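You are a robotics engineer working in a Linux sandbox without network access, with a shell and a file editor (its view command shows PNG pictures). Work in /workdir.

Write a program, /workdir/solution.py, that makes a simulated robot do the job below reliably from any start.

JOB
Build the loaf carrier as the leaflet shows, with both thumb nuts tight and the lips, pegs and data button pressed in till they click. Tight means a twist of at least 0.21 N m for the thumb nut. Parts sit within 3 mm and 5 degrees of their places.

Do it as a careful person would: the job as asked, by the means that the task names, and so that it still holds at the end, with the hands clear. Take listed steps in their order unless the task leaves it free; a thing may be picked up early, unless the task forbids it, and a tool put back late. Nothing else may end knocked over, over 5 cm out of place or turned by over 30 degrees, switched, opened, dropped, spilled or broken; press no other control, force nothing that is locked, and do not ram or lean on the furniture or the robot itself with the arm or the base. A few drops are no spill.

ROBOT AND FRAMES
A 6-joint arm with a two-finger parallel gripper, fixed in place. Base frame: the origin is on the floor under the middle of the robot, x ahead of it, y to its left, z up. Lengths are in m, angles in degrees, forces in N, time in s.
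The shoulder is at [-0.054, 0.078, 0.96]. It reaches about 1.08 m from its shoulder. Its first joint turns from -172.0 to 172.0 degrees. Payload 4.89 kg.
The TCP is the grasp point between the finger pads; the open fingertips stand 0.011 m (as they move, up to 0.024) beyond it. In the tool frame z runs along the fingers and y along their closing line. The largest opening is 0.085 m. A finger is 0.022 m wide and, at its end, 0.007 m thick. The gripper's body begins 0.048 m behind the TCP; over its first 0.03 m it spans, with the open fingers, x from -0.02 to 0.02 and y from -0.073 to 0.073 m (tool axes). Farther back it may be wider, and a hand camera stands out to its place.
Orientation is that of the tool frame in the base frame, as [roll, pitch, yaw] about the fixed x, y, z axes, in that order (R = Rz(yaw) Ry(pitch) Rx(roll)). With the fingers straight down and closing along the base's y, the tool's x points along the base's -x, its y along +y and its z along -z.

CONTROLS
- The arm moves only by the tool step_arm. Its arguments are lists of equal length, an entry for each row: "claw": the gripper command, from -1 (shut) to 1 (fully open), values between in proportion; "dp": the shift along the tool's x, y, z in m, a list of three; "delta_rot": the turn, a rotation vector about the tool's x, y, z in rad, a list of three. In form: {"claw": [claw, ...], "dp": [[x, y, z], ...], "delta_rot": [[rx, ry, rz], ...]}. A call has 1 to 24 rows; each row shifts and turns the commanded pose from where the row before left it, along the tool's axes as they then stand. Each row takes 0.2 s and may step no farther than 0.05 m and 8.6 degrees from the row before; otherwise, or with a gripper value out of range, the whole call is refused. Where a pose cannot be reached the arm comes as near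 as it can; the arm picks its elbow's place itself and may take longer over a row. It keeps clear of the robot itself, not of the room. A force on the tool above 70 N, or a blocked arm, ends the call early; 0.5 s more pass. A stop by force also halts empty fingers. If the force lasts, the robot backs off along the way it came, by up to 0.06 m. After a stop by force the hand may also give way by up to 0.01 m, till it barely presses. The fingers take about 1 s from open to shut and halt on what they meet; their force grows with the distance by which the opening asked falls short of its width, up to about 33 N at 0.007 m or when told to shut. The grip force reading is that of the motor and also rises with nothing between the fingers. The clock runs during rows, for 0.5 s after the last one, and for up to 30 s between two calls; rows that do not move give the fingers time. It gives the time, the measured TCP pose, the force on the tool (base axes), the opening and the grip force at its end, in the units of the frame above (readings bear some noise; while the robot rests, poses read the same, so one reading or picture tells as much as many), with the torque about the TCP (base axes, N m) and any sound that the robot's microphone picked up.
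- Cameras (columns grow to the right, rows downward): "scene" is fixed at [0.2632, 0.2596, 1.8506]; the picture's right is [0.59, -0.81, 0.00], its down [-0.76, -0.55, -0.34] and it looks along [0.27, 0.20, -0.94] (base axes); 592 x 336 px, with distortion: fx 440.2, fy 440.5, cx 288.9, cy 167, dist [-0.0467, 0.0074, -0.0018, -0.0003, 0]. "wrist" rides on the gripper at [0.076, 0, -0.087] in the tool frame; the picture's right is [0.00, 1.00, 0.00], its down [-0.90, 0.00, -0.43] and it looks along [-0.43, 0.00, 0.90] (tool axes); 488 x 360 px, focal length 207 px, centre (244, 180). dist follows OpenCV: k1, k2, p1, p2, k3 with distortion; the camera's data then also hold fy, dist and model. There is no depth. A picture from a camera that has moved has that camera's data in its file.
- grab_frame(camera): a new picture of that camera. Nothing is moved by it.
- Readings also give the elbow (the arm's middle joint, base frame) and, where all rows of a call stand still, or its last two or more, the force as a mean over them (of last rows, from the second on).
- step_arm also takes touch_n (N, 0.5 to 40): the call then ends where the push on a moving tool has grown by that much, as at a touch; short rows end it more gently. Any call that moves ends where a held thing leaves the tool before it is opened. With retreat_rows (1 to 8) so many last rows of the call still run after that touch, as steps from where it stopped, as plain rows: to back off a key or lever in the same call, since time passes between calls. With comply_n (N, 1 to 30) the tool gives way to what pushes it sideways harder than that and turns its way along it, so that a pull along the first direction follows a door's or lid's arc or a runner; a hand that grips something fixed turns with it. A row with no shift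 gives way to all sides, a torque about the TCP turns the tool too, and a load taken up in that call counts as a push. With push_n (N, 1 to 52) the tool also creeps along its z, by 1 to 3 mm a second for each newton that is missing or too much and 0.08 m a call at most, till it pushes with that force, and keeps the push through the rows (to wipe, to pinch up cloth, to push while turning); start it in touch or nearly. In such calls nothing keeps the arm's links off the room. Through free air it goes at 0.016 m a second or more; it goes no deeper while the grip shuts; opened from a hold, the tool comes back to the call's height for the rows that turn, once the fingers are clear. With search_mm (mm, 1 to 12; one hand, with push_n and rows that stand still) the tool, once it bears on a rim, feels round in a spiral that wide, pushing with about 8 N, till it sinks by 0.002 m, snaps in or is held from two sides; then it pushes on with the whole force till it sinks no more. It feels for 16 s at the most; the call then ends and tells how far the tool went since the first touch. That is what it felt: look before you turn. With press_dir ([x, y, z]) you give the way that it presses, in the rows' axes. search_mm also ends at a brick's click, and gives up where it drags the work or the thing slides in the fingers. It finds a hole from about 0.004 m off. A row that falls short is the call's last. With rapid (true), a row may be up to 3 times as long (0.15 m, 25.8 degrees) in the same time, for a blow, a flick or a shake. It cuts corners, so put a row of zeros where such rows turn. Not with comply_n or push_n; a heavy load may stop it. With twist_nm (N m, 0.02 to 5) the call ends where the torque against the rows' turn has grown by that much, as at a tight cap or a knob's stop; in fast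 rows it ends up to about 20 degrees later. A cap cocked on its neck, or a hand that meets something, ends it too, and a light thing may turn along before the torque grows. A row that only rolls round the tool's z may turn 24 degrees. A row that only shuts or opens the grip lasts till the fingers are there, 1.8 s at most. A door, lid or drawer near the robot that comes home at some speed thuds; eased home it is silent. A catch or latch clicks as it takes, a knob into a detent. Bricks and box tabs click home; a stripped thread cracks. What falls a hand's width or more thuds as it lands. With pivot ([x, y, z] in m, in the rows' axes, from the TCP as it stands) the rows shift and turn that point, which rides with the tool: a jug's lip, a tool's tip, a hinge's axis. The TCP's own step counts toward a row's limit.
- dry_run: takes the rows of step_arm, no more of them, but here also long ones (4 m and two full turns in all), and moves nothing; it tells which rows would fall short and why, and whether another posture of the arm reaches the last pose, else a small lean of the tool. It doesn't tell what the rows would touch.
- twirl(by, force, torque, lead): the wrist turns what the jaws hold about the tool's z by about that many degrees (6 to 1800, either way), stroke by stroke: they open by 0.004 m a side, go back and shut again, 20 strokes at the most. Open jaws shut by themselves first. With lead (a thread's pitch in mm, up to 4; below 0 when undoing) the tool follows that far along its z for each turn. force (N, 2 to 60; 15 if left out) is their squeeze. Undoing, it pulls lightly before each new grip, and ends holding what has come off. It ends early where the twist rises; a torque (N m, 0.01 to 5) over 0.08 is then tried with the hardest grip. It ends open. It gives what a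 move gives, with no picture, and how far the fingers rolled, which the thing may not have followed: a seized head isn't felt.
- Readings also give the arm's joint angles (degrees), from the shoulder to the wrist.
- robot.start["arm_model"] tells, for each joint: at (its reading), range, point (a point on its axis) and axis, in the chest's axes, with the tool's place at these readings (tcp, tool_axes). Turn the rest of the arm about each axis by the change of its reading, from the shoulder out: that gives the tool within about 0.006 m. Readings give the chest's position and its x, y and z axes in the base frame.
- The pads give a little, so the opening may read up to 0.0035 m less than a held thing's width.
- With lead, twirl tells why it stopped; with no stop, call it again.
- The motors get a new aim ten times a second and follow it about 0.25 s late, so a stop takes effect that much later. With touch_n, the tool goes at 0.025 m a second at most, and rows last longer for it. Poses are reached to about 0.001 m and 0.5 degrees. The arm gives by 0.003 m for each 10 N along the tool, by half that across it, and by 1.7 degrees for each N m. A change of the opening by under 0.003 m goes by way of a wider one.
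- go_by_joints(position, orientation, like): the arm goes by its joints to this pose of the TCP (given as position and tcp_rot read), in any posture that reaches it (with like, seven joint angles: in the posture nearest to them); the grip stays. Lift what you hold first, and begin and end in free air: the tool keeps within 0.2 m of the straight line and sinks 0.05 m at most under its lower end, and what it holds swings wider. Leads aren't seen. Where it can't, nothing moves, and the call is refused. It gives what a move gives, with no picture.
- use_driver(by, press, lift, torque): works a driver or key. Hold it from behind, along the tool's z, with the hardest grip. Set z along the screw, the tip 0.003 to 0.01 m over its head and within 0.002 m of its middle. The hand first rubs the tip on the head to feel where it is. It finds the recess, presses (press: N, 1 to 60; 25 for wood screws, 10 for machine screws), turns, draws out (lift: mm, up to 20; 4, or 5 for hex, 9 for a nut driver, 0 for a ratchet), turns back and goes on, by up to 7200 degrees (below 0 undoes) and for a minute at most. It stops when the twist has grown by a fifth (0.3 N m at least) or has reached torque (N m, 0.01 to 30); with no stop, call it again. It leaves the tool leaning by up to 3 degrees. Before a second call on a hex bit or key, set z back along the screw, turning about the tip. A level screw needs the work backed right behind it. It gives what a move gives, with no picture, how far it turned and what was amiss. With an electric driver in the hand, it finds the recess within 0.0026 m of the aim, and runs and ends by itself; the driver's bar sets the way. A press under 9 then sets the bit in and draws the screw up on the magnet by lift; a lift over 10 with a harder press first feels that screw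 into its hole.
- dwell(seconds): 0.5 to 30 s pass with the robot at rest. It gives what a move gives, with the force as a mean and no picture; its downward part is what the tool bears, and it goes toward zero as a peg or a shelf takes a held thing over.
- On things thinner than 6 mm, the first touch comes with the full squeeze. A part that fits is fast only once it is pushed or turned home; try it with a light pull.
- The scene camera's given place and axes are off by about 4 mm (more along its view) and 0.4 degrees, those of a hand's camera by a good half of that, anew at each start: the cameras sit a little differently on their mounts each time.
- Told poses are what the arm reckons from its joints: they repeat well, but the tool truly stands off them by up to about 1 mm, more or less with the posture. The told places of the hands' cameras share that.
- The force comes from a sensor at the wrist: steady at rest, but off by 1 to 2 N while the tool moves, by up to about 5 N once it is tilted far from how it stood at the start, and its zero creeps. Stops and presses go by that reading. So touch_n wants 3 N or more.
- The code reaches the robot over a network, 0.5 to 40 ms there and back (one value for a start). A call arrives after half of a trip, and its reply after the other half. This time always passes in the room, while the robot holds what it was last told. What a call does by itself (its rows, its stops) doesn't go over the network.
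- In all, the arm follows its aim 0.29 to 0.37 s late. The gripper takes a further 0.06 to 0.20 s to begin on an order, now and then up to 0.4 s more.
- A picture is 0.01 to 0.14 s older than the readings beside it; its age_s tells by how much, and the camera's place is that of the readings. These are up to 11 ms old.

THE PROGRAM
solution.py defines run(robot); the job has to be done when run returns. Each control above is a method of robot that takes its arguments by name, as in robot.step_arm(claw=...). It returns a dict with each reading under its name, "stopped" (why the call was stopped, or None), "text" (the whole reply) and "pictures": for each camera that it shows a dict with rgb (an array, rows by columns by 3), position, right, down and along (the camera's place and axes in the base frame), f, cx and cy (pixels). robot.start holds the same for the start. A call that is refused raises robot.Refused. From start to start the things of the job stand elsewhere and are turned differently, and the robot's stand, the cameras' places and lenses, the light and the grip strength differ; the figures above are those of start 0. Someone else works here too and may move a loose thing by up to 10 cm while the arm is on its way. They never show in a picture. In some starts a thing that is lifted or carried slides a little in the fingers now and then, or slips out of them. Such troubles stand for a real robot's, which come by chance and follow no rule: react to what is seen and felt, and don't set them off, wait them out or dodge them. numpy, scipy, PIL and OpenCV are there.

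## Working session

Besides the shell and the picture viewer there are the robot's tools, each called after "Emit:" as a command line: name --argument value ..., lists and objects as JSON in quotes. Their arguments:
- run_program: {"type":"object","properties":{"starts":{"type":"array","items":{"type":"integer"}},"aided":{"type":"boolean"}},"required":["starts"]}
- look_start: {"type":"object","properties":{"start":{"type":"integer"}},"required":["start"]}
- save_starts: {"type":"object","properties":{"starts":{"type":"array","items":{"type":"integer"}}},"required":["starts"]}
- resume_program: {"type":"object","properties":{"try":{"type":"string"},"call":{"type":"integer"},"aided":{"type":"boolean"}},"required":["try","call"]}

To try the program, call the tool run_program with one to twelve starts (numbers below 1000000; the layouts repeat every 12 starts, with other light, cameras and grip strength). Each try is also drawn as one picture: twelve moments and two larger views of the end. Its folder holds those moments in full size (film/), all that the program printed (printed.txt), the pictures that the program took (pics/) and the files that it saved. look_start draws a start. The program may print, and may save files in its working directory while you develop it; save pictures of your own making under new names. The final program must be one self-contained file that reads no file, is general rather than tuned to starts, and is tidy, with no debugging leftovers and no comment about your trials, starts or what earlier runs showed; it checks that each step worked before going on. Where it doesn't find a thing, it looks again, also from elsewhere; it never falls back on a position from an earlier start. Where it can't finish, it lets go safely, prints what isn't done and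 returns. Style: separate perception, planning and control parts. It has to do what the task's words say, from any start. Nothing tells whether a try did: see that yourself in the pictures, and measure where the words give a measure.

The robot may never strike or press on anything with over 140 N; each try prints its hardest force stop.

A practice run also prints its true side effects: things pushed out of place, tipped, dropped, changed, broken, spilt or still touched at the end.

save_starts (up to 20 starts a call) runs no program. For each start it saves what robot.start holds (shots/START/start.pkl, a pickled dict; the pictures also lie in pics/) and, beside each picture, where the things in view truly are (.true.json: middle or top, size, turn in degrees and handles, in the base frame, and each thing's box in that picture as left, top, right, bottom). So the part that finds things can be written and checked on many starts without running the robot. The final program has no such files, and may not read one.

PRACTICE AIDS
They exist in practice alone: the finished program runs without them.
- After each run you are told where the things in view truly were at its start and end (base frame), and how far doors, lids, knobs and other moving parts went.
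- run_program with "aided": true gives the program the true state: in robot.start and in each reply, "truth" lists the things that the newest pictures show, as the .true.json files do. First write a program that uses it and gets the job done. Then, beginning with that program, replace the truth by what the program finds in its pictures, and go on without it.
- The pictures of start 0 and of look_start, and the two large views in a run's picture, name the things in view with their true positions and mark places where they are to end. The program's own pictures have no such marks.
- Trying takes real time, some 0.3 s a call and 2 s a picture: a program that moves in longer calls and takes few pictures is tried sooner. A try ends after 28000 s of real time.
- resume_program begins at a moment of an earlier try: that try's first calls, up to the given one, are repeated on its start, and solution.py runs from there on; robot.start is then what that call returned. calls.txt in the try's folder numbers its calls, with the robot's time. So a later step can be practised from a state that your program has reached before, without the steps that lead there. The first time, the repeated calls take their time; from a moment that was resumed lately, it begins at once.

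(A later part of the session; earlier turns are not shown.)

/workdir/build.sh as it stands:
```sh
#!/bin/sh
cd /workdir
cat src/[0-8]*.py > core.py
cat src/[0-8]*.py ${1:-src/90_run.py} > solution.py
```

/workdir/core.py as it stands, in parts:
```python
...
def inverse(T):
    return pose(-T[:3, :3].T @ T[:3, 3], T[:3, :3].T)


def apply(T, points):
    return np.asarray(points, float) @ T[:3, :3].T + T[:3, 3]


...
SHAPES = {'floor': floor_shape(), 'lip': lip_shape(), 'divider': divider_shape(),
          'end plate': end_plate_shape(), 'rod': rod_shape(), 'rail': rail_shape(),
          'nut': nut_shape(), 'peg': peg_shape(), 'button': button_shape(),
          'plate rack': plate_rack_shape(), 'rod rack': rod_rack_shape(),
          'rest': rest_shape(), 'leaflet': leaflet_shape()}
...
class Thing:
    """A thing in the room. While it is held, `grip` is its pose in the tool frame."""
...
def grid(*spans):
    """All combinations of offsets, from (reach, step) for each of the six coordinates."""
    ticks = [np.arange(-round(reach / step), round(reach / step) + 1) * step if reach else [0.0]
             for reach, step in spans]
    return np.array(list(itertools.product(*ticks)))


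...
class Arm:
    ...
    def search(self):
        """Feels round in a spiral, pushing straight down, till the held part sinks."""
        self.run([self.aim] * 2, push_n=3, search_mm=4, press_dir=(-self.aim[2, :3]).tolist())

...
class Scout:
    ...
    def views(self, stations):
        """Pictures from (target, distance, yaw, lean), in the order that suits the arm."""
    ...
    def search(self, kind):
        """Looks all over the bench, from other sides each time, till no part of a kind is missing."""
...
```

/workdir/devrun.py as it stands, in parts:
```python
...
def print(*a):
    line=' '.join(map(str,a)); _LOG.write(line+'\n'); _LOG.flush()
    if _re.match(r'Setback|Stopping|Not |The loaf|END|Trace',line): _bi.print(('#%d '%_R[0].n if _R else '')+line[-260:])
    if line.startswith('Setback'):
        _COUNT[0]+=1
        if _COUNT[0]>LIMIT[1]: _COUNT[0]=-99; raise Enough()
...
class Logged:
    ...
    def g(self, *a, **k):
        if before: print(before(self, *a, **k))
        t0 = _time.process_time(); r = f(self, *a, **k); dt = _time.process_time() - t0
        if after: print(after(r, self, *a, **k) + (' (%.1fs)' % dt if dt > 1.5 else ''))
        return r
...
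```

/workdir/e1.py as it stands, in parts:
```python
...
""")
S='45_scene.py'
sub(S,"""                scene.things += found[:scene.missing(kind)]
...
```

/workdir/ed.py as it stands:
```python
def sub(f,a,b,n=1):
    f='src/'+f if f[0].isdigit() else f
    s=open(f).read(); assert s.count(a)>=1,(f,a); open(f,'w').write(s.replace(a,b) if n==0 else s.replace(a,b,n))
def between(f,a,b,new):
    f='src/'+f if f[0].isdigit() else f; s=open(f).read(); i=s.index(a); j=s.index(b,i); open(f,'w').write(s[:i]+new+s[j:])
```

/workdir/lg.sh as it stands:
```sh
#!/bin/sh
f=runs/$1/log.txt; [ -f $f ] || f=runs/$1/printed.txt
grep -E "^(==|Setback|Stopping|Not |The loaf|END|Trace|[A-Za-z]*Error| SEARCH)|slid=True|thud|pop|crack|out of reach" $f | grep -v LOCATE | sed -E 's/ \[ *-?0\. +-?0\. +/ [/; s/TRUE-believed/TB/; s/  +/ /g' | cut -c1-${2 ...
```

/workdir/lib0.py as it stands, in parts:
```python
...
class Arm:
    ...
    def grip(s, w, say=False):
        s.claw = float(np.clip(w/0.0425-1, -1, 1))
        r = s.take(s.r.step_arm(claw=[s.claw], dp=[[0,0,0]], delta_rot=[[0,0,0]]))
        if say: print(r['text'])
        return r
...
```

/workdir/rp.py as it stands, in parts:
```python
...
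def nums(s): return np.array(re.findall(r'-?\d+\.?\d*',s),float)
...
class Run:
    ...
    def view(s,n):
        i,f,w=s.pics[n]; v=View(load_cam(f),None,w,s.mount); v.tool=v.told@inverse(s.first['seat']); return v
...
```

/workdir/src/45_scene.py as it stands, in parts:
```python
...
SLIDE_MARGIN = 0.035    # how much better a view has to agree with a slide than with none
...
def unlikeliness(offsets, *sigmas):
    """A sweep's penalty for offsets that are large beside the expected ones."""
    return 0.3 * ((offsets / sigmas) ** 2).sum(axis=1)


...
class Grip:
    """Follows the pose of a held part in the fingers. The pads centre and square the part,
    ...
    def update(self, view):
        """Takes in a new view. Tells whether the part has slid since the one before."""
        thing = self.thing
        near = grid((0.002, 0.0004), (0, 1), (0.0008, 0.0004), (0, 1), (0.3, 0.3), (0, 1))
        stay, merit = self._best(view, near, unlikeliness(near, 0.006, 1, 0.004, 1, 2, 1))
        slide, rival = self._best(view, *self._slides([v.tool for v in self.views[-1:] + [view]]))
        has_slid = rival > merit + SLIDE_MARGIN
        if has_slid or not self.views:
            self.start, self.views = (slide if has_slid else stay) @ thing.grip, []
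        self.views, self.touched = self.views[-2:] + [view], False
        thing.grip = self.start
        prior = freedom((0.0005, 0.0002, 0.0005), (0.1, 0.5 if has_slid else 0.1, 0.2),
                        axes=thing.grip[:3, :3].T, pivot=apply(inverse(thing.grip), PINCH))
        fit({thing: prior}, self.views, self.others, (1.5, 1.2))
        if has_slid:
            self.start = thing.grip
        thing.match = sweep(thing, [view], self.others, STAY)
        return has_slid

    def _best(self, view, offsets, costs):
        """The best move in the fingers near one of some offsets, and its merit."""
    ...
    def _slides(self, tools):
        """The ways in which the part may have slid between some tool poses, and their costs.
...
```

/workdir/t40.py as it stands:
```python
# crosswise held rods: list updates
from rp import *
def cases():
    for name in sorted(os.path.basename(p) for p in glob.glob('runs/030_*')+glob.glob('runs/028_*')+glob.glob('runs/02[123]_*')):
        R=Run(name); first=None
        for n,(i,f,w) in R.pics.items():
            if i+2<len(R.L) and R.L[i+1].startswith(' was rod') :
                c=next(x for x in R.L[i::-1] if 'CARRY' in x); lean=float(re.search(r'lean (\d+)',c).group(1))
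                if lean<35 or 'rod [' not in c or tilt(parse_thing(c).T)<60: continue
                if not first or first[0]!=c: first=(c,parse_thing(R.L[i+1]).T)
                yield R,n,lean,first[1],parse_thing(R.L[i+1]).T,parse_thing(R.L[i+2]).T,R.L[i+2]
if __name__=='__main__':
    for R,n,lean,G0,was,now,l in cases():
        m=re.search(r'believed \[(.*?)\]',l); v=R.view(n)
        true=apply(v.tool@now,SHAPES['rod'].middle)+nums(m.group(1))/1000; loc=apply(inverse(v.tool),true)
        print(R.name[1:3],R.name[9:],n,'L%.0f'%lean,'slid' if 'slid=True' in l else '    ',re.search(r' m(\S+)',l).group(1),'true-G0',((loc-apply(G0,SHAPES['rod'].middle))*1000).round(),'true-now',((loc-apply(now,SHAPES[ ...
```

```bash
cd /workdir; cat src/65_strategy.py; python t40.py 2>&1 | tail -70
```

```text
# ======================================================================
# Planning, part 3: what to move next, and where to
# ======================================================================

EASY = 4.0              # the cost of a move that is not worth preparing for
SKEWS = (0, 5, -5, 10, -10, 15, -15, 20, -20, 30, -30)
GYRATION = 0.044        # m^2; how the floor shares a pull between sliding and turning

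Drag = namedtuple('Drag', 'rod shift poses')


def rank(thing):
    """The quarter turns that a part needs to be upright; half a turn more if it leans."""
    ups = (thing.T @ symmetries(thing.kind))[:, 2, :3]
    if thing.kind in ROUND:
        ups = [np.array([np.hypot(x, y), 0, z]) for x, y, z in ups[:2]]
    angle, turns = min((angle_between(up, way), turns) for up in ups
                       for way, turns in RESTS[thing.kind] + [(Z, 0)])
    return turns + 0.5 * (angle > 6)


def dragged(T, point, shift, step=0.004):
    """The floor's poses while one of its points is pulled along a straight line."""
    count = int(np.linalg.norm(shift) / step) + 1
    for _ in range(count):
        side = np.cross(Z, T[:3, :3] @ point)
        spin = side @ shift / count / (GYRATION + side @ side)
        T = shifted(turned(T, Z, np.degrees(spin)), shift / count - spin * side)
        yield T


class Strategy:
    """Decides on the next move."""

    def __init__(self, planner, scene):
        self.planner, self.scene, self.chain = planner, scene, planner.chain

    @staticmethod
    def carrier(scene, kind):
        return Site(scene.floor, scene.free_places(kind), ENTRY[kind])

    def toward_carrier(self, kind):
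        """A move that mounts a part of a kind or prepares for that; None if there is none."""
        site, hard = self.carrier(self.scene, kind), []
        things = sorted(self.scene.loose(kind), key=lambda t: (len(t.failed), rank(t), self._far(t.p)))
        for thing in self.scene.loose(*PLACES):
            if inside_rim(self.scene.floor, thing.middle[:2]) > -0.003 and thing.middle[2] > LOW:
                move = thing.kind == kind and self._mounting(thing, site) or self.parking(thing)
                if move:
                    return move
        for thing in things:
            move = self._mounting(thing, site)
            if move and move.cost < EASY:
                return move
            hard += [move] if move else []
        best = min(hard, key=lambda m: m.cost, default=None)
        if best and best.cost < 1.5 * EASY:
            return best
        in_the_way = (other for thing in things for other in self.burdens(thing) or self.neighbours(thing))
        rightings = (self.parking(thing, upright=True) for thing in things if rank(thing))
        moves = itertools.chain(map(self.parking, in_the_way), rightings, [best], map(self.parking, things))
        return next(filter(None, moves), None)

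    def _mounting(self, thing, site):
        if self.burdens(thing) or (thing.kind == 'nut' and rank(thing)):
            return None
        return self.planner.move(thing, site, MOUNTING_HOLDS)

    def _far(self, point):
        return np.linalg.norm((point - self.chain.base)[:2])

    def _small(self, without):
        return [t for t in self.scene.loose('lip', 'rod', *STUBBY) if t is not without]

    def burdens(self, thing):
        """The small parts that lie on a thing."""
        lifted = Thing(thing.kind, shifted(thing.T, 0.006 * Z))
        return [t for t in self._small(thing) if t.middle[2] > thing.middle[2]
                and overlap(t, [lifted]) > overlap(t, [thing]) + 0.0015]

    def neighbours(self, thing):
        """The small parts so near a thing that they may be in the fingers' way."""
        return [t for t in self._small(thing) if t.kind != 'rod'
                and thing.solids().distance(apply(t.T, t.shape.skin)).min() < 0.025]

    # ---- setting parts aside --------------------------------------------

    def parking(self, thing, upright=False):
        """A move to a place where a part is easier to take, or None."""
        sites = self.parking_sites(thing, 0 if upright else int(np.ceil(rank(thing))))
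        for skews, site in itertools.product([(0,)] + [SKEWS] * (not upright), sites):
            move = self.planner.move(thing, site, skews=skews)
            if move:
                return move
        return None

    def parking_sites(self, thing, most_turns=2):
        """Empty slots of its rack, then free spots of the bench; the more upright the sooner."""
        rack, slots = self.scene.free_slots(thing.kind)
        near = [T for T in slots if self._far(apply(rack.T, T[:3, 3])) < max(0.88, self._far(thing.p) - 0.09)]
        sites = [Site(rack, near, min(ENTRY[thing.kind], 0.012))] if near else []
        spots = self.free_spots(thing)
        for turns in range(most_turns + 1):
            ups = [up for up, r in RESTS[thing.kind] if r == turns]
            goals = [resting(thing.kind, up, spot, yaw) for spot in spots for up in ups
                     for yaw in ((0,) if is_upright_round(thing.kind, up) else range(0, 360, 45))]
            if turns:
                holds = [h for h in HOLDS[thing.kind] if abs(h.lean - 45) < 1 or turns > 1][:40]
                goals = list(itertools.islice((T for T in goals if self._can_take(thing, T, holds)), 8))
            sites += [Site(None, goals, 0.0)] if goals else []
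        return sites

    def _can_take(self, thing, T, holds, bound=EASY):
        """Tells whether a part could be taken with one of some holds if it lay at T."""
        planner = Planner(self.chain, [t for t in self.scene.things if t is not thing])
        return any(planner.pick(Thing(thing.kind, T), hold, bound) for hold in holds)

    def free_spots(self, thing, least=0.02):
        """Spots of the bench within easy reach that have room round them now and later."""
        scene = self.scene
        size = np.linalg.norm(thing.shape.skin - thing.shape.middle, axis=1).max()
        points = scene.bench.mean(axis=0)[0] + grid((0.6, 0.02), (1.0, 0.02))
        reach = np.linalg.norm(points - self.chain.base[:2], axis=1)
        edge = np.array([within(scene.bench, p) for p in points])
        usable = (reach > 0.36) & (reach < 0.78) & (edge > size + 0.035)
        points, edge = points[usable], edge[usable]
        solids = Solids.join([t.solids() for t in scene.things if t is not thing] + [self.swept()])
        room = np.min([solids.distance(np.column_stack([points, np.full(len(points), z)]))
                       for z in (LOW, LOW + 0.05)], axis=0) - size
        merit = (np.minimum(room, 0.07) + 0.3 * np.minimum(edge, 0.25)
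                 - 0.04 * np.linalg.norm(points - thing.middle[:2], axis=1))
        spots = []
        for i in np.argsort(-merit):
            if room[i] > least and len(spots) < 4 and all(np.linalg.norm(points[i] - s) > 0.06
                                                          for s in spots):
                spots.append(points[i])
        return spots

    def emptiest_spot(self, thing):
        return next(iter(self.free_spots(thing, -1.0)), thing.middle[:2])

    # ---- parts that cannot be taken where they lie ------------------------

    def stroke(self, thing):
        """How to draw a part into the open, or None. Now and then it is the second best way."""
        strokes = (self.planner.stroke(thing, shift) for shift in self._shifts_to_open(thing))
        found = list(itertools.islice(filter(None, strokes), 2 if thing.strokes % 4 == 3 else 1))
        return found[-1] if found else None

    def _shifts_to_open(self, thing):
        """Shifts that give a part more room or bring it nearer, the best first."""
        skin = apply(thing.T, thing.shape.skin)
        solids = Solids.join(t.solids() for t in self.scene.things if t is not thing)
        walls = solids.subset(solids.tops() > skin[:, 2].min() + 0.004).near(thing.middle, 0.35)
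        least, options = min(walls.distance(skin).min(), 0.002) - 0.0015, []

        def merit(shift):
            point = thing.middle + shift
            return (min(walls.distance(skin + shift).min(), 0.04) - 0.5 * max(self._far(point) - 0.75, 0)
                    - 2 * max(0.08 - within(self.scene.bench, point), 0) - 0.05 * np.linalg.norm(shift))

        for angle in (90, 270) if rolls(thing) else range(0, 360, 30):
            way = turn(Z, heading(thing.T[:3, 2]) + angle) @ X
            free = list(itertools.takewhile(lambda shift: walls.distance(skin + shift).min() > least,
                                            np.arange(0.005, 0.09, 0.005)[:, None] * way))
            options += [max(free[2:], key=merit)] if free[2:] else []
        gains = [shift for shift in options if merit(shift) > merit(np.zeros(3))]
        return sorted(gains or options, reverse=True, key=lambda shift: (
            self._can_take(thing, shifted(thing.T, shift), HOLDS[thing.kind], 2 * EASY), merit(shift)))

    # ---- looking ahead --------------------------------------------------

    def _upright_reach(self, point):
        return self.chain.spare(pose(point, facing(heading(point - self.chain.base))))[0]

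    def _nut_reach(self, floor):
        """The reach to spare for turning each nut from straight above."""
        return [self._upright_reach(apply(floor, np.add(p, (0, 0, 0.03 + BACK_OFF)))) for p in PLACES['nut']]

    def drag(self):
        """How to pull the floor by a tie rod till both are within reach; None if they are."""
        floor = self.scene.floor
        now = self._nut_reach(floor.T)
        if min(now) > 0.006:
            return None
        rod = np.array(PLACES['nut'][np.argmin(now)]) * (1, 1, 0)
        fixed = Solids.join(t.solids() for t in self.scene.loose(*FIXTURES[1:], 'rest'))
        rim = floor.shape.solids.subset([0]).skin(0.01)
        wanted = min(0.006, fixed.distance(apply(floor.T, rim)).min() - 0.001)
        best, least = None, np.inf
        for angle in range(100, 261, 10):
            way, poses = floor.T[:3, :3] @ turn(Z, angle) @ X, []
            for T in dragged(floor.T, rod, 0.14 * way):
                if fixed.distance(apply(T, rim)).min() < wanted:
                    break
                poses.append(T)
                shift, spin = gap(floor.T, T)
                cost = shift + 0.002 * spin + 20 * max(0.013 - min(self._nut_reach(T)), 0)
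                if cost < least:
                    best, least = Drag(rod, apply(T, rod) - apply(floor.T, rod), list(poses)), cost
        return best

    def swept(self):
        """The room that the floor takes up on its way to where it is to end."""
        drag, plate = self.drag(), SHAPES['floor'].solids.subset([0])
        return Solids.join(plate.moved(T) for T in (drag.poses if drag else ()))

    def in_floors_way(self):
        swept = self.swept()
        return [t for t in self._small(None) if t.p[2] < LOW - 0.002
                and swept.distance(apply(t.T, t.shape.skin)).min() < 0.012]

    def shut_in_later(self, thing):
        """Tells whether a nut, peg or button will be hard to mount once the fence stands."""
        kinds = ('lip', 'divider', 'end plate', 'rod', 'rail')
        later = Scene([t for t in self.scene.things if t.kind not in kinds and t.place is None])
        for kind in kinds:
            later.things += [Thing(kind, self.scene.floor.T @ pose(p)) for p in PLACES[kind]]
        planner, site = Planner(self.chain, later.things), self.carrier(later, thing.kind)
        if rank(thing) and thing.kind == 'nut':
            site = Site(None, [resting('nut', Z, spot) for spot in self.free_spots(thing)], 0.0)
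            return planner.move(thing, site, bound=2 * EASY) is None
        return planner.move(thing, site, MOUNTING_HOLDS, bound=1.5 * EASY) is None


22 19 499 L70      0.71 true-G0 [ 3. -0.  0.] true-now [ 1. -0. -0.]
22 19 514 L70      0.65 true-G0 [ 2. -0. -0.] true-now [ 1. -0. -0.]
22 19 516 L70      0.65 true-G0 [1. 0. 1.] true-now [-0.  0.  1.]
28 101 428 L55      0.58 true-G0 [ 1. -0.  1.] true-now [ 1. -0. -0.]
28 101 430 L55      0.67 true-G0 [-1. -1.  0.] true-now [-1. -1. -1.]
28 112 375 L55 slid 0.51 true-G0 [1. 2. 0.] true-now [ 6.  1. -6.]
28 112 377 L55 slid 0.46 true-G0 [-0.  2.  1.] true-now [1. 2. 1.]
28 112 379 L55      0.38 true-G0 [-0.  2.  0.] true-now [1. 2. 1.]
28 112 391 L55 slid 0.37 true-G0 [-32.   0.  18.] true-now [-27.   0.   9.]
28 112 403 L55 slid 0.34 true-G0 [-32.   1.  19.] true-now [-6.  1.  5.]
28 112 405 L55 slid 0.71 true-G0 [-31.   0.  19.] true-now [ 4.  0. -5.]
28 112 407 L55      0.73 true-G0 [-31.   0.  19.] true-now [ 4.  0. -5.]
28 114 500 L70 slid 0.30 true-G0 [ 5. -9.  8.] true-now [-6. -9. -1.]
28 114 503 L70 slid 0.49 true-G0 [12. -4. 19.] true-now [-13.  -3. -11.]
28 114 505 L70 slid 0.47 true-G0 [13. -3. 18.] true-now [  5.  -3. -23.]
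28 114 507 L70 slid 0.58 true-G0 [12. -3. 18.] true-now [  7.  -2. -33.]
28 114 509 L70 slid 0.72 true-G0 [11. -3. 19.] true-now [  8.  -3. -39.]
28 114 512 L70      0.73 true-G0 [12. -2. 19.] true-now [  9.  -3. -39.]
28 114 625 L55      0.63 true-G0 [1. 0. 1.] true-now [ 1. -0. -0.]
28 114 627 L55      0.61 true-G0 [-1. -0.  0.] true-now [-1. -0. -1.]
28 117 372 L70      0.65 true-G0 [ 1. -0. -1.] true-now [-0. -0. -1.]
28 117 374 L70      0.71 true-G0 [ 1. -0.  0.] true-now [ 0. -0. -0.]
28 118 490 L45      0.54 true-G0 [-0. -0.  0.] true-now [-0.  0. -0.]
28 118 493 L45      0.52 true-G0 [-0. -0.  0.] true-now [ 0. -0. -0.]
28 118 502 L45      0.49 true-G0 [-1.  1.  0.] true-now [-1.  1. -0.]
28 118 604 L70      0.37 true-G0 [-1.  1.  1.] true-now [-0.  1. -0.]
28 118 606 L70 slid 0.32 true-G0 [-1.  1.  1.] true-now [-1.  1.  5.]
28 118 626 L70 slid 0.51 true-G0 [ 0.  0. -0.] true-now [-18.   0. -21.]
28 118 628 L70 slid 0.45 true-G0 [-0. -1.  0.] true-now [-22.  -1. -34.]
28 118 630 L70 slid 0.38 true-G0 [ 1. -0.  0.] true-now [-31.  -0. -43.]
28 118 632 L70      0.57 true-G0 [ 0. -0.  0.] true-now [-32.  -1. -42.]
28 118 654 L55      0.56 true-G0 [0. 0. 1.] true-now [ 0.  0. -0.]
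28 118 656 L55      0.53 true-G0 [-0.  0.  0.] true-now [-1.  0. -1.]
30 132 589 L45 slid 0.39 true-G0 [-3. 10.  2.] true-now [-15.  10.   9.]
30 132 706 L55      0.70 true-G0 [1. 0. 1.] true-now [ 1. -0. -0.]
30 132 708 L55      0.70 true-G0 [-0. -0.  1.] true-now [-1. -0. -0.]
30 132 739 L55      0.54 true-G0 [-0. -1. -0.] true-now [-0. -1. -1.]
30 132 741 L55      0.63 true-G0 [-2. -1.  0.] true-now [-1. -0. -0.]
30 134 358 L55      0.70 true-G0 [ 0. -0.  0.] true-now [ 0. -0. -0.]
30 134 391 L70      0.57 true-G0 [ 0. -0.  0.] true-now [ 1. -0. -0.]
30 134 393 L70      0.63 true-G0 [ 0. -1.  0.] true-now [ 1. -1.  0.]
30 135 590 L55      0.67 true-G0 [-1. -1.  1.] true-now [-0. -0. -0.]
30 135 592 L55      0.61 true-G0 [-0. -0.  1.] true-now [-0. -0. -0.]
30 136 436 L55      0.62 true-G0 [1. 2. 1.] true-now [1. 2. 0.]
30 136 438 L55      0.65 true-G0 [-1.  2.  1.] true-now [-2.  1.  1.]
30 140 346 L55      0.61 true-G0 [ 1. -1.  0.] true-now [ 0. -1. -1.]
30 140 348 L55      0.71 true-G0 [-1. -0.  1.] true-now [-1.  0. -0.]
30 140 378 L55      0.65 true-G0 [ 1. -0.  1.] true-now [ 0. -0.  1.]
30 140 380 L55      0.66 true-G0 [-1.  0.  1.] true-now [-1.  1.  0.]
30 141 331 L55      0.58 true-G0 [-1. -1. -2.] true-now [-1. -1. -1.]
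30 141 381 L70      0.57 true-G0 [ 1. -1.  0.] true-now [ 1. -1. -1.]
30 141 383 L70      0.65 true-G0 [-1. -0.  0.] true-now [-1. -0. -0.]
30 141 660 L70 slid 0.33 true-G0 [ 2. -0. 17.] true-now [ 6. -1.  0.]
30 141 697 L55 slid 0.52 true-G0 [ 1. -1.  0.] true-now [ 16.  -1. -17.]
30 141 699 L55 slid 0.36 true-G0 [-1. -1.  0.] true-now [  0.  -1. -17.]
30 141 701 L55 slid 0.30 true-G0 [-1. -1.  0.] true-now [ 26.  -1. -26.]
30 141 703 L55 slid 0.36 true-G0 [-0. -1.  0.] true-now [  2.  -1. -18.]
30 141 705 L55 slid 0.33 true-G0 [-1. -1.  1.] true-now [ 23.  -1. -23.]
30 141 708 L55 slid 0.43 true-G0 [-1. -1.  1.] true-now [  0.  -0. -16.]
30 141 710 L55      0.46 true-G0 [-1. -1.  1.] true-now [ -0.  -1. -17.]
30 141 731 L55 slid 0.44 true-G0 [ 3. -2.  1.] true-now [ 29.  -2. -27.]
30 141 733 L55 slid 0.38 true-G0 [ 0. -1.  0.] true-now [ 23.  -1. -27.]
30 141 735 L55 slid 0.44 true-G0 [ 0. -2.  0.] true-now [ 13.  -2. -33.]
30 141 737 L55      0.43 true-G0 [-0. -1.  0.] true-now [ 12.  -1. -32.]
```

```bash
cd /workdir; cp -r src src_bak8; cat rp.py; cat t41.py; sed -n 1,322p src/30_fit.py | grep -n "def \|^class " 
```

```text
# replay helpers for logged runs
from dv import *
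import pickle,re,os,sys
def nums(s): return np.array(re.findall(r'-?\d+\.?\d*',s),float)
def mk(p,e): return pose(p/1000,Rotation.from_euler('xyz',e,True).as_matrix())
class Run:
    def __init__(s,name):
        s.name=name; s.L=open(f'runs/{name}/log.txt').read().split('\n'); s.st=pickle.load(open(f'runs/{name}/states.pkl','rb'))
        files=sorted(glob.glob(f'runs/{name}/pics/*_wrist.png'),key=lambda f:int(os.path.basename(f).split('_')[0]))[1:]
        s.pics={}; w=85.3; k=0
        for i,l in enumerate(s.L):
            m=re.search(r' w(\d+\.\d)',l)
            if m and l.startswith('  #'): w=float(m.group(1))
            if l.endswith(' pic') and k<len(files): s.pics[int(l.split()[0][1:])]=(i,files[k],w/1000); k+=1
        s.first=s.st[min(s.st)]; s.mount=Mount(); s.mount.error=s.first['mount']
    def view(s,n):
        i,f,w=s.pics[n]; v=View(load_cam(f),None,w,s.mount); v.tool=v.told@inverse(s.first['seat']); return v
    def eyes(s,n):
        st=s.st[max(k for k in s.st if k<=n)]; sc=Scene(bench=st['bench'])
        for k,T,pl,fa in st['things']:
            t=Thing(k,T); t.place,t.fast=pl,fa; sc.things.append(t)
        e=Eyes.__new__(Eyes); e.scene=sc; e.mount=s.mount; e.palette=Palette.__new__(Palette); e.palette.bench=st['palette']; return e
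    def hovers(s):
        for n,(i,f,w) in s.pics.items():
            if i+3<len(s.L) and s.L[i+2].startswith(' hand ') and s.L[i+3].startswith(' floor'):
                m=re.match(r' hand slid=\w+ (.*)\(hand\) \[(.*?)\] \[(.*?)\]',s.L[i+2]); kind=m.group(1); G=mk(nums(m.group(2)),nums(m.group(3)))
                m=re.match(r' floor \S+ floor \[(.*?)\] \[(.*?)\]',s.L[i+3]); F=mk(nums(m.group(1)),nums(m.group(2)))
                lefts=[]
                for l in s.L[i+4:i+40]:
                    if l.startswith(' left'): lefts.append(float(l.split()[1]))
                    if 'SEARCH' in l: lefts.append('S')
                    if l.endswith('pic'): break
                yield n,kind,G,F,lefts
def parse_thing(l):
    m=re.search(r'(lip|divider|end plate|rod|rail|nut|peg|button|floor)(\(hand\))? \[(.*?)\] \[(.*?)\]',l)
    t=Thing(m.group(1),mk(nums(m.group(3)),nums(m.group(4))))
    if m.group(2): t.grip=t.T
    return t
CM=np.array([(0,0,0),(0,160,0),(255,255,255),(150,150,150),(60,60,60),(0,0,255),(0,255,255),(255,0,0),(255,0,255),(0,128,255)],np.uint8)
from t40 import *
want={('030_start141',697),('030_start141',731),('030_start141',699),('028_start118',626),('028_start118',630),('028_start114',509),('028_start112',375),('030_start132',706)}
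ims=[]
for R,n,lean,G0,was,now,l in cases():
    if (R.name,n) in want:
        v=R.view(n); im=cv2.resize(v.rgb[20:300,164:324,::-1],None,fx=3,fy=3,interpolation=cv2.INTER_CUBIC)
        out=[]
        for G,c in((G0,(0,255,0)),(now,(0,0,255))):
            t=Thing('rod',v.tool@G); t.grip=G; E=Edges(t,v,())
            for p in E.pixels[::2]: cv2.circle(im,tuple(((p-(164,20)+0.5)*3).astype(int)),1,c,-1)
            out.append('%.2f/%d'%(sweep(t,[v],(),STAY),len(E)))
        cv2.putText(im,'%s:%d %s'%(R.name[9:],n,' '.join(out)),(5,15),0,0.5,(0,255,255),1); ims.append(im)
pack(ims,W=1970)
5:class Thing:
8:    def __init__(self, kind, T, shape=None):
20:    def p(self):
24:    def middle(self):
27:    def pose_in(self, view):
30:    def solids(self, view=None):
34:class Mount:
37:    def __init__(self):
41:class View:
44:    def __init__(self, picture, tool, opening, mount):
54:    def camera(self):
58:    def eye(self):
61:    def project(self, points):
67:    def rays(self, pixels):
71:    def on_level(self, pixels, z):
75:    def inside(self, pixels, depth, border=4):
78:    def hand(self, with_palm=True):
82:    def hand_mask(self):
88:    def cover(self, solids):
107:    def slopes(self, pixels, normals):
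121:def sample(image, pixels, method=cv2.INTER_LINEAR):
130:class Edges:
133:    def __init__(self, thing, view, others):
158:    def _distinctness(self, pixels):
170:    def __len__(self):
173:    def strength(self, pixels):
180:    def scores(self, poses):
186:    def match(self, radius):
201:    def equations(self):
214:def nudged(T, step):
218:def difference(T0, T):
223:def freedom(shift, angle, axes=None, pivot=(0, 0, 0)):
233:def on_bench(thing, shift=0.02, spin=20.0, rise=0.0, tilt=0.0):
242:def fit(priors, views, others=(), radii=(5, 3, 2, 1.5), mount=None):
283:def grid(*spans):
290:def motions(offsets, pivot):
298:def scores(thing, views, others, moves):
312:def sweep(thing, views, others, moves, penalty=0.0):
```

```bash
cd /workdir; cat > t42.py <<'EOF'
from t40 import *
last=None
for R,n,lean,G0,was,now,l in cases():
    key=(R.name,G0.tobytes())
    v=R.view(n)
    if key!=last:
        t=Thing('rod',v.tool@G0); t.grip=G0.copy(); g=Grip(t,[]); last=key; print()
    m=re.search(r'believed \[(.*?)\]',l)
    true=apply(v.tool@now,SHAPES['rod'].middle)+nums(m.group(1))/1000; loc=apply(inverse(v.tool),true)
    s=g.update(v)
    print(R.name[1:3],R.name[9:],n,'L%.0f'%lean,'slid' if s else '    ','%.2f'%t.match,'true-G0',((loc-apply(G0,SHAPES['rod'].middle))*1000).round(),'true-now',((loc-apply(t.grip,SHAPES['rod'].middle))*1000).round(1),end=' | ')
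EOF
python - <<'EOF'
from ed import *
sub('45_scene.py','''        near = grid((0.002, 0.0004), (0, 1), (0.0008, 0.0004), (0, 1), (0.3, 0.3), (0, 1))
        stay, merit = self._best(view, near, unlikeliness(near, 0.006, 1, 0.004, 1, 2, 1))
        slide, rival = self._best(view, *self._slides([v.tool for v in self.views[-1:] + [view]]))
        has_slid = rival > merit + SLIDE_MARGIN
''','''        near = grid((0.002, 0.0004), (0, 1), (0.0008, 0.0004), (0, 1), (0.3, 0.3), (0, 1))
        crosswise = thing.kind == 'rod' and abs(thing.grip[0, 2]) > 0.5
        if crosswise:       # it may stand out to one side, and its gleam looks like its edges
            wobble = np.arange(-3, 3.1, 0.5)[:, None] * np.r_[0, 0, 0, np.cross(Y, thing.grip[:3, 2])]
            near = (near[:, None] + wobble).reshape(-1, 6)
        stay, merit = self._best(view, near, unlikeliness(near, 0.006, 1, 0.004, 8, 2, 8))
        slide, rival = self._best(view, *self._slides([v.tool for v in self.views[-1:] + [view]]))
        has_slid = rival > merit + SLIDE_MARGIN * (5 if crosswise else 1)
''')
EOF
./build.sh devrun.py; python t42.py | sed 's/ | /\n    /g' | grep -v '^ *$' | awk 'NR>0' | cut -c1-110
```

```text
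22 19 499 L70      0.73 true-G0 [ 3. -0.  0.] true-now [ 1.5 -0.1 -0.2]
22 19 514 L70      0.66 true-G0 [ 2. -0. -0.] true-now [ 0.8 -0.3 -0.5]
    22 19 516 L70      0.65 true-G0 [1. 0. 1.] true-now [-0.2  0.2  0.5]
28 101 428 L55      0.61 true-G0 [ 1. -0.  1.] true-now [ 0.5  0.2 -0.3]
    28 101 430 L55      0.62 true-G0 [-1. -1.  0.] true-now [-0.9 -0.5 -1. ]
28 112 375 L55      0.63 true-G0 [1. 2. 0.] true-now [ 1.5  0.5 -0.8]
    28 112 377 L55      0.58 true-G0 [-0.  2.  1.] true-now [0.1 1.1 0.1]
    28 112 379 L55      0.61 true-G0 [-0.  2.  0.] true-now [-0.2  0.8 -0.6]
    28 112 391 L55      0.19 true-G0 [-32.   0.  18.] true-now [-31.6  -0.8  17.7]
    28 112 403 L55      0.25 true-G0 [-32.   1.  19.] true-now [-31.4  -0.3  18.2]
    28 112 405 L55      0.21 true-G0 [-31.   0.  19.] true-now [-31.5  -0.9  17.8]
    28 112 407 L55      0.20 true-G0 [-31.   0.  19.] true-now [-31.4  -1.   17.9]
28 114 500 L70      0.27 true-G0 [ 5. -9.  8.] true-now [ 5.3 -6.8  7.7]
    28 114 503 L70 slid 0.77 true-G0 [12. -4. 19.] true-now [ 1.7 -1.2 -2.1]
    28 114 505 L70      0.82 true-G0 [13. -3. 18.] true-now [ 2.3 -0.6 -2.6]
    28 114 507 L70      0.80 true-G0 [12. -3. 18.] true-now [ 1.8  0.2 -2.4]
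    28 114 509 L70      0.80 true-G0 [11. -3. 19.] true-now [ 1.  -0.4 -2.1]
    28 114 512 L70      0.83 true-G0 [12. -2. 19.] true-now [ 2.2  0.  -1.9]
28 114 625 L55      0.61 true-G0 [1. 0. 1.] true-now [ 0.9 -0.1 -0. ]
    28 114 627 L55      0.62 true-G0 [-1. -0.  0.] true-now [-1.1 -0.3 -0.6]
28 117 372 L70      0.68 true-G0 [ 1. -0. -1.] true-now [-0.2 -0.1 -1. ]
    28 117 374 L70      0.73 true-G0 [ 1. -0.  0.] true-now [ 0.3 -0.1 -0.1]
28 118 490 L45      0.55 true-G0 [-0. -0.  0.] true-now [-0.3  0.  -0.3]
    28 118 493 L45      0.52 true-G0 [-0. -0.  0.] true-now [-0.  -0.1 -0.4]
    28 118 502 L45      0.39 true-G0 [-1.  1.  0.] true-now [-1.1  0.9 -0.2]
28 118 604 L70      0.43 true-G0 [-1.  1.  1.] true-now [ 0.6  0.5 -1. ]
    28 118 606 L70      0.55 true-G0 [-1.  1.  1.] true-now [-0.2  0.3 -0.7]
28 118 626 L70      0.45 true-G0 [ 0.  0. -0.] true-now [2.4 0.8 0.8]
    28 118 628 L70      0.38 true-G0 [-0. -1.  0.] true-now [2.3 0.  1.5]
    28 118 630 L70      0.35 true-G0 [ 1. -0.  0.] true-now [3.  0.4 1.2]
    28 118 632 L70      0.43 true-G0 [ 0. -0.  0.] true-now [2.3 0.4 1.4]
28 118 654 L55      0.57 true-G0 [0. 0. 1.] true-now [ 0.1  0.2 -0.3]
    28 118 656 L55      0.52 true-G0 [-0.  0.  0.] true-now [-0.5  0.2 -0.9]
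30 132 589 L45      0.31 true-G0 [-3. 10.  2.] true-now [-2.9 10.4  0.6]
30 132 706 L55      0.69 true-G0 [1. 0. 1.] true-now [ 1.  -0.4 -0.4]
    30 132 708 L55      0.67 true-G0 [-0. -0.  1.] true-now [-0.6 -0.4 -0.6]
30 132 739 L55      0.59 true-G0 [-0. -1. -0.] true-now [ 0.1  0.3 -1.1]
    30 132 741 L55      0.69 true-G0 [-2. -1.  0.] true-now [-1.1  0.2 -0.4]
30 134 358 L55      0.70 true-G0 [ 0. -0.  0.] true-now [ 0.1 -0.  -0.1]
30 134 391 L70      0.57 true-G0 [ 0. -0.  0.] true-now [ 0.7 -0.4 -0.1]
    30 134 393 L70      0.63 true-G0 [ 0. -1.  0.] true-now [ 0.6 -0.5  0. ]
30 135 590 L55      0.68 true-G0 [-1. -1.  1.] true-now [-0.4 -0.5 -0.2]
    30 135 592 L55      0.61 true-G0 [-0. -0.  1.] true-now [-0.2 -0.4 -0.3]
30 136 436 L55      0.65 true-G0 [1. 2. 1.] true-now [0.5 1.4 0.4]
    30 136 438 L55      0.63 true-G0 [-1.  2.  1.] true-now [-1.7  1.1  0.7]
30 140 346 L55      0.63 true-G0 [ 1. -1.  0.] true-now [ 0.2 -0.2 -0.6]
    30 140 348 L55      0.69 true-G0 [-1. -0.  1.] true-now [-1.1  0.1 -0.1]
30 140 378 L55      0.65 true-G0 [ 1. -0.  1.] true-now [ 0.2 -0.4  0.8]
    30 140 380 L55      0.66 true-G0 [-1.  0.  1.] true-now [-1.   0.6  0.1]
30 141 331 L55      0.58 true-G0 [-1. -1. -2.] true-now [-0.7 -0.8 -0.8]
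30 141 381 L70      0.55 true-G0 [ 1. -1.  0.] true-now [ 1.5 -1.4 -0.9]
    30 141 383 L70      0.63 true-G0 [-1. -0.  0.] true-now [-1.  -0.1 -0.3]
30 141 660 L70      0.35 true-G0 [ 2. -0. 17.] true-now [-0.2 -0.7 16.9]
30 141 697 L55      0.71 true-G0 [ 1. -1.  0.] true-now [ 1.5  0.1 -0.9]
    30 141 699 L55      0.68 true-G0 [-1. -1.  0.] true-now [-0.4 -0.5 -0.9]
    30 141 701 L55      0.65 true-G0 [-1. -1.  0.] true-now [-0.6 -0.1 -1.2]
    30 141 703 L55      0.68 true-G0 [-0. -1.  0.] true-now [ 0.7 -0.3 -1.3]
    30 141 705 L55      0.67 true-G0 [-1. -1.  1.] true-now [-0.4 -0.8 -0.3]
    30 141 708 L55      0.68 true-G0 [-1. -1.  1.] true-now [ 0.  -0.2 -0.4]
    30 141 710 L55      0.69 true-G0 [-1. -1.  1.] true-now [-0.4 -0.9 -0.7]
30 141 731 L55      0.62 true-G0 [ 3. -2.  1.] true-now [ 2.2 -0.7 -0. ]
    30 141 733 L55      0.66 true-G0 [ 0. -1.  0.] true-now [-0.2  0.1 -0.9]
    30 141 735 L55      0.67 true-G0 [ 0. -2.  0.] true-now [ 0.2 -0.3 -1.4]
    30 141 737 L55      0.66 true-G0 [-0. -1.  0.] true-now [-0.2  0.2 -1.3]
```

```bash
cd /workdir; sed -i 's/SLIDE_MARGIN \* (5 if crosswise else 1)/SLIDE_MARGIN * (3 if crosswise else 1)/' src/45_scene.py; ./build.sh devrun.py; python t42.py | sed 's/ | /\n    /g' | grep -v '^ *$' | grep -E "slid|112 |114 5|141 660|132 589" | cut -c1-110; cat src/50_reach.py | sed -n 95,236p
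```

```text
28 112 375 L55      0.63 true-G0 [1. 2. 0.] true-now [ 1.5  0.5 -0.8]
    28 112 377 L55      0.58 true-G0 [-0.  2.  1.] true-now [0.1 1.1 0.1]
    28 112 379 L55      0.61 true-G0 [-0.  2.  0.] true-now [-0.2  0.8 -0.6]
    28 112 391 L55      0.19 true-G0 [-32.   0.  18.] true-now [-31.6  -0.8  17.7]
    28 112 403 L55      0.25 true-G0 [-32.   1.  19.] true-now [-31.4  -0.3  18.2]
    28 112 405 L55      0.21 true-G0 [-31.   0.  19.] true-now [-31.5  -0.9  17.8]
    28 112 407 L55      0.20 true-G0 [-31.   0.  19.] true-now [-31.4  -1.   17.9]
28 114 500 L70      0.27 true-G0 [ 5. -9.  8.] true-now [ 5.3 -6.8  7.7]
    28 114 503 L70 slid 0.77 true-G0 [12. -4. 19.] true-now [ 1.7 -1.2 -2.1]
    28 114 505 L70      0.82 true-G0 [13. -3. 18.] true-now [ 2.3 -0.6 -2.6]
    28 114 507 L70      0.80 true-G0 [12. -3. 18.] true-now [ 1.8  0.2 -2.4]
    28 114 509 L70      0.80 true-G0 [11. -3. 19.] true-now [ 1.  -0.4 -2.1]
    28 114 512 L70      0.83 true-G0 [12. -2. 19.] true-now [ 2.2  0.  -1.9]
30 132 589 L45      0.31 true-G0 [-3. 10.  2.] true-now [-2.9 10.4  0.6]
30 141 660 L70      0.35 true-G0 [ 2. -0. 17.] true-now [-0.2 -0.7 16.9]
        count = np.bincount(self.label)
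        self.centres = np.stack([np.bincount(self.label, c) / count for c in points.T], 1)
        self.radii = np.zeros(len(count))
        np.maximum.at(self.radii, self.label,
                      np.linalg.norm(points - self.centres[self.label], axis=1))
        self.middle = points.mean(axis=0)
        self.size = np.linalg.norm(points - self.middle, axis=1).max()

    def clearance(self, T, solids, enough):
        """The least distance to the solids with the body at T, capped at `enough`."""
        solids = solids.near(apply(T, self.middle), self.size + enough)
        close = solids.distances(apply(T, self.centres)) - self.radii < enough
        if not close.any():
            return enough
        points = apply(T, self.points[close.any(axis=0)[self.label]])
        return min(enough, solids.subset(close.any(axis=1)).distance(points).min())


@lru_cache(maxsize=64)
def _hand_cloud(opening):
    fingers = finger_solids(opening)
    slim = fingers.frames[:, 2, 3] > fingertip_z(opening) - 0.03
    return Cloud(np.vstack([fingers.subset(slim).skin(0.004), fingers.subset(~slim).skin(0.007),
                            PALM.skin(0.009), CAMERA_BODY.skin(0.007)]))


def hand_cloud(opening):
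    return _hand_cloud(round(float(opening), 3))


@lru_cache(maxsize=None)
def part_cloud(kind):
    return Cloud(SHAPES[kind].skin)


LEAST_SPARE = 0.004


class Space:
    """The free space for the hand, with a given opening and load, among some things."""

    def __init__(self, chain, things, opening, load=None):
        self.chain, self.hand, self.load = chain, hand_cloud(opening), load
        self.solids = Solids.join([BENCH] + [t.solids() for t in things if t is not load])

    def opened(self, opening):
        other = copy.copy(self)
        other.hand = hand_cloud(opening)
        return other

    def clearance(self, tool, enough, with_load=True):
        q, spare = self.chain.joints(tool)
        if spare[0] < 0:
            return -1.0
        arm = self.solids.distance(self.chain.balls(q)[0]).min() - self.chain.BALL
        least = min(arm, self.hand.clearance(tool, self.solids, enough))
        if self.load is not None and with_load:
            cloud = part_cloud(self.load.kind)
            least = min(least, cloud.clearance(tool @ self.load.grip, self.solids, enough))
        return least

    def passes(self, path, wanted):
        order = np.argsort((np.arange(len(path)) + 4) % 8, kind='stable')
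        return all(self.clearance(path[i], wanted + 1e-4) >= wanted for i in order)

    @staticmethod
    def line(start, goal, step=0.008):
        distance, angle = gap(start, goal)
        count = int(max(distance / step, angle / 3, 1)) + 1
        return [blend(start, goal, s) for s in np.linspace(0, 1, count + 1)[1:]]

    def arc(self, start, goal):
        """The way on which all joints turn evenly."""
        (a, b), _ = self.chain.joints([start, goal])
        count = int(max(np.abs(b - a) @ (0.8, 0.6, 0.5, 0.3, 0.3, 0.2) / 0.012,
                        np.degrees(np.abs(b - a).max()) / 3)) + 2
        return list(self.chain.poses(a + np.linspace(0, 1, count + 1)[1:-1, None] * (b - a))) + [goal]

    def climb(self, tool, height=0.42, step=0.007):
        """Poses upward from a pose, each drawn in or out as far as the arm's reach asks."""
        inward = unit((self.chain.base - tool[:3, 3]) * (1, 1, 0))
        draws, path = np.r_[0:0.3:0.003, 0:-0.2:-0.003], [tool]
        least = min(0.012, self.chain.spare(tool)[0]) - 1e-6
        for rise in np.arange(step, height + step / 2, step):
            poses = np.tile(tool, (len(draws), 1, 1))
            poses[:, :3, 3] += rise * Z + draws[:, None] * inward
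            poses = poses[self.chain.spare(poses) > least]
            if not len(poses) or gap(poses[0], path[-1])[0] > 0.04:
                break
            path.append(poses[0])
        return path

    def direct(self, start, goal):
        """The way that turns the tool as the arc does, but keeps the TCP on a straight line."""
        arc = self.arc(start, goal)
        points = np.linspace(start[:3, 3], goal[:3, 3], len(arc) + 1)[1:]
        path = [pose(point, T[:3, :3]) for point, T in zip(points, arc)]
        return path if self.chain.spare(path).min() > LEAST_SPARE else arc

    def _margin(self, tool):
        """The room that is asked for on the way to or from a pose."""
        return float(min(0.005, self.clearance(tool, 0.006) - 0.001))

    def way_out(self, tool):
        """Poses that lead from a pose up into the open, stepping aside first if need be,
        each with the room round it."""
        asides = [-0.045 * tool[:3, 2]] + [r * turn(Z, a) @ X for r in (0.012, 0.03)
                                           for a in range(0, 360, 60)]
        margin, ways = self._margin(tool), []
        for path in itertools.chain([[]], (self.line(tool, shifted(tool, by)) for by in asides)):
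            path = [tool] + path
            path += self.climb(path[-1])[1:]
            room = list(itertools.takewhile(margin.__le__, (self.clearance(T, 0.05) for T in path)))
            ways.append((path, room))
            if len(room) == len(path) or max(room, default=0) > 0.04:
                break
        return max(ways, key=lambda way: max(way[1], default=0))

    def route(self, start, goal):
        """Poses from start to goal: up, across and down again, no higher than need be.
        None if there is no way."""
        distance, angle = gap(start, goal)
        if (distance < 0.07 and angle < 40
                and self.passes(self.line(start, goal), min(self._margin(start), self._margin(goal)))):
            return self.line(start, goal)
        (up, down), rooms = zip(self.way_out(start), self.way_out(goal))
        crossings = (self.direct, self.arc) if self.load else (self.arc,)
        for wanted, crossing in itertools.product((0.04, 0.025, 0.012), crossings):
            stops = [[i for i in range(0, len(room), 4) if room[i] >= wanted] for room in rooms]
            for i, j in sorted(itertools.product(*stops), key=sum):
                across = crossing(up[i], down[j])
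                if self.passes(across, wanted):
                    return up[1:i + 1] + across + down[:j][::-1]
        return None


def facing(yaw, lean=0.0):
    """The tool's orientation with the fingers down and leaning toward `yaw`;
    the camera rides on the opposite side."""
    return turn(Z, yaw) @ turn(Y, -lean) @ np.diag([-1.0, 1.0, -1.0])
```

```bash
cd /workdir; ./lg.sh 030_start140 170 | tail -32; cat t38.py; cat src/70_arm.py | sed -n 1,116p
```

```text
== t718 #371 CARRY rod [676. 79.2 761.9] [ 0. 90. 158.2] m0.69 -> rod rack cost 8.4 lean 55 open 28
== t747 #387 CARRY rod [614. 129.7 755.9] [0.] m0.71 -> floor cost 0.1 lean 0 open 28
== t772 #403 INSPECT_CARRIER
== t798 #417 CARRY rail [455.3 475.2 752.1] [-0.1] m0.91 -> floor cost 0.2 lean 0 open 56
 #425 t811 step_7 [580. 473.4 961. ] [-180.0, 0.1, -86.3] F[0.0, 0.3, 0.6] T[-0.05, 0.0, -0.01] w60.7 heard=thud
== DROPPED rail [580. 474. 962.] 5 7
Setback: a part has slipped in the fingers.
== t815 #427 REVIEW [580. 473. 961.]
== t869 #450 CARRY peg [535.5 269.3 747.2] [-0.] m0.68 -> rod rack cost 0.0 lean 0 open 36
== DROPPED peg [540. 84. 841.] 7 9
Setback: a part has slipped in the fingers.
== t901 #460 REVIEW [540. 84. 840.]
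== t948 #484 CARRY peg [542.3 280.8 749.9] [ -3.1 -90. 65.9] m0.54 -> rod rack cost 16.5 lean 45 open 42
Setback: the peg is held askew.
Setback: there is no free way.
Setback: there is no free way.
Setback: there is no free way.
Setback: there is no free way.
Setback: there is no free way.
Setback: there is no free way.
Setback: there is no free way.
Setback: there is no free way.
Setback: there is no free way.
Setback: there is no free way.
Setback: there is no free way.
Stopping: skip the rail could not be mounted
Setback: there is no free way.
Setback: there is no free way.
Setback: there is no free way.
Setback: there is no free way.
Not mounted and fast: 1 x rail, 2 x nut, 1 x button, 2 x peg.
END t1091 calls 537
# planner at a dumped state: t38.py run call kind
from rp import *
import time
start=pickle.load(open(sorted(glob.glob('shots/*/start.pkl'))[0],'rb'))
def state(name,n):
    R=Run(name); e=R.eyes(n); sc=e.scene
    P=Planner(Chain(start),sc.things); return R,e,sc,P,Strategy(P,sc)
def show(t): return '%s %s tilt %.0f yaw %.0f'%(t.kind,(t.middle*1000).round(),tilt(t.T),heading(t.T[:3,0]))
if __name__=='__main__':
    R,e,sc,P,S=state(sys.argv[1],int(sys.argv[2])); kind=sys.argv[3]
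    print('floor',show(sc.floor))
    for t in sc.loose(kind):
        t0=time.time(); ok=[(h,p) for h in HOLDS[kind] for p in [P.pick(t,h,np.inf,SKEWS)] if p]
        print(show(t),'rank',rank(t),'picks',len(ok),[(round(h.lean),round(h.cost+p.cost,1)) for h,p in ok[:8]],'%.0fs'%(time.time()-t0))
    t0=time.time(); m=S.toward_carrier(kind); print(m and (show(m.thing),m.cost,m.hold.lean,m.site.base and m.site.base.kind),'%.0fs'%(time.time()-t0))
# ======================================================================
# Control, part 1: the arm
# ======================================================================

class Trouble(Exception):
    """A step has not gone as planned; `where` is a point that is worth another look."""

    def __init__(self, what, where=None):
        super().__init__(what)
        self.where = where


class Impasse(Exception):
    """The job cannot be finished."""


class Arm:
    """Turns poses into rows, and keeps track of the pose that the arm has been told."""

    def __init__(self, robot):
        self.robot = robot
        self.heard = ''
        self.held = None            # the width of what the fingers should be holding
        self._read(robot.start)
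        self.aim = self.tool
        self.order_opening(self.opening)

    def order_opening(self, opening):
        """Sets the opening that goes with the next rows."""
        self.claw = float(np.clip(2 * opening / FULL_OPENING - 1, -1, 1))

    def _read(self, reply):
        R = Rotation.from_euler('xyz', reply['tcp_rot'], degrees=True).as_matrix()
        self.tool = pose(reply['position'], R)
        self.force, self.torque = np.array(reply['force']), np.array(reply['torque'])
        self.opening = reply['width']
        self.heard += f" {reply.get('heard', '')}"
        return reply.get('stopped') or ('out of reach' if 'out of reach' in reply['text'] else None)

    def _rows(self, poses):
        steps = np.array([difference(a, b) for a, b in zip([self.aim] + poses, poses)])
        return {'claw': [self.claw] * len(poses), 'dp': steps[:, :3].tolist(),
                'delta_rot': steps[:, 3:].tolist()}

    def _thinned(self, path, stride):
        """As few poses of a dense path as the rows allow, with a gentle start and end."""
        rows, last = [], self.aim
        for i, T in enumerate(path):
            to_go = gap(T, path[-1])[0]
            limit = min(stride, 0.012 * (len(rows) + 1), 0.012 + 0.5 * to_go)
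            ahead = gap(last, path[i + 1]) if i + 1 < len(path) else (np.inf, np.inf)
            if ahead[0] > limit or ahead[1] > 8.4:
                rows.append(T)
                last = T
        return rows

    def run(self, poses, **options):
        """Runs one row per pose. Returns why the arm stopped early, or None."""
        for i in range(0, len(poses), 24):
            chunk = poses[i:i + 24]
            stop = self._read(self.robot.step_arm(**self._rows(chunk), **options))
            if stop and "on the row's line" in stop:
                way = chunk[-1][:3, 3] - self.aim[:3, 3]
                share = (self.tool[:3, 3] - self.aim[:3, 3]) @ way / max(way @ way, 1e-8)
                self.aim = blend(self.aim, chunk[-1], share)
            else:
                self.aim = self.tool if stop or 'push_n' in options else chunk[-1]
            if self.held and self.opening < self.held - 0.003:
                raise Trouble('a part has slipped in the fingers', self.tool[:3, 3])
            if stop:
                return stop
        return None

    def follow(self, path):
        rows = self._thinned(path, 0.045)
        return self.run(rows + rows[-1:] * 2)

    def straight(self, goal, step=0.01, rest=0, **options):
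        distance, angle = gap(self.aim, goal)
        count = int(max(distance / step, angle / 8)) + 1
        rows = [blend(self.aim, goal, s) for s in np.linspace(0, 1, count + 1)[1:]]
        return self.run(rows + rows[-1:] * rest, **options)

    def level_with(self, z):
        return shifted(self.aim, (z - self.aim[2, 3]) * Z)

    def resync(self):
        """At rest in free air the tool stands where it has been told to."""
        distance, angle = gap(self.aim, self.tool)
        if distance > 0.002 or angle > 1.0:
            self.aim = self.tool

    def settle(self, goal):
        """Goes to a pose close by and corrects the aim once, as the joints stick a little."""
        self.straight(goal, rest=1)
        distance, angle = gap(self.tool, goal)
        if distance > 0.0005 or angle > 0.25:
            self.straight(nudged(self.aim, 0.8 * difference(self.tool, goal)), rest=1)

    def search(self):
        """Feels round in a spiral, pushing straight down, till the held part sinks."""
        self.run([self.aim] * 2, push_n=3, search_mm=4, press_dir=(-self.aim[2, :3]).tolist())

    def set_opening(self, opening):
        self.held = None
        self.order_opening(opening)
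        self.run([self.aim])

    def twirl(self, degrees, torque):
        """Turns a nut. Tells whether the twist has risen to the torque."""
        stop = self._read(self.robot.twirl(by=degrees, lead=PITCH * np.sign(degrees), torque=torque))
        self.aim = self.tool
        self.order_opening(self.opening)
        return bool(stop) and 'rose to the torque' in stop
```

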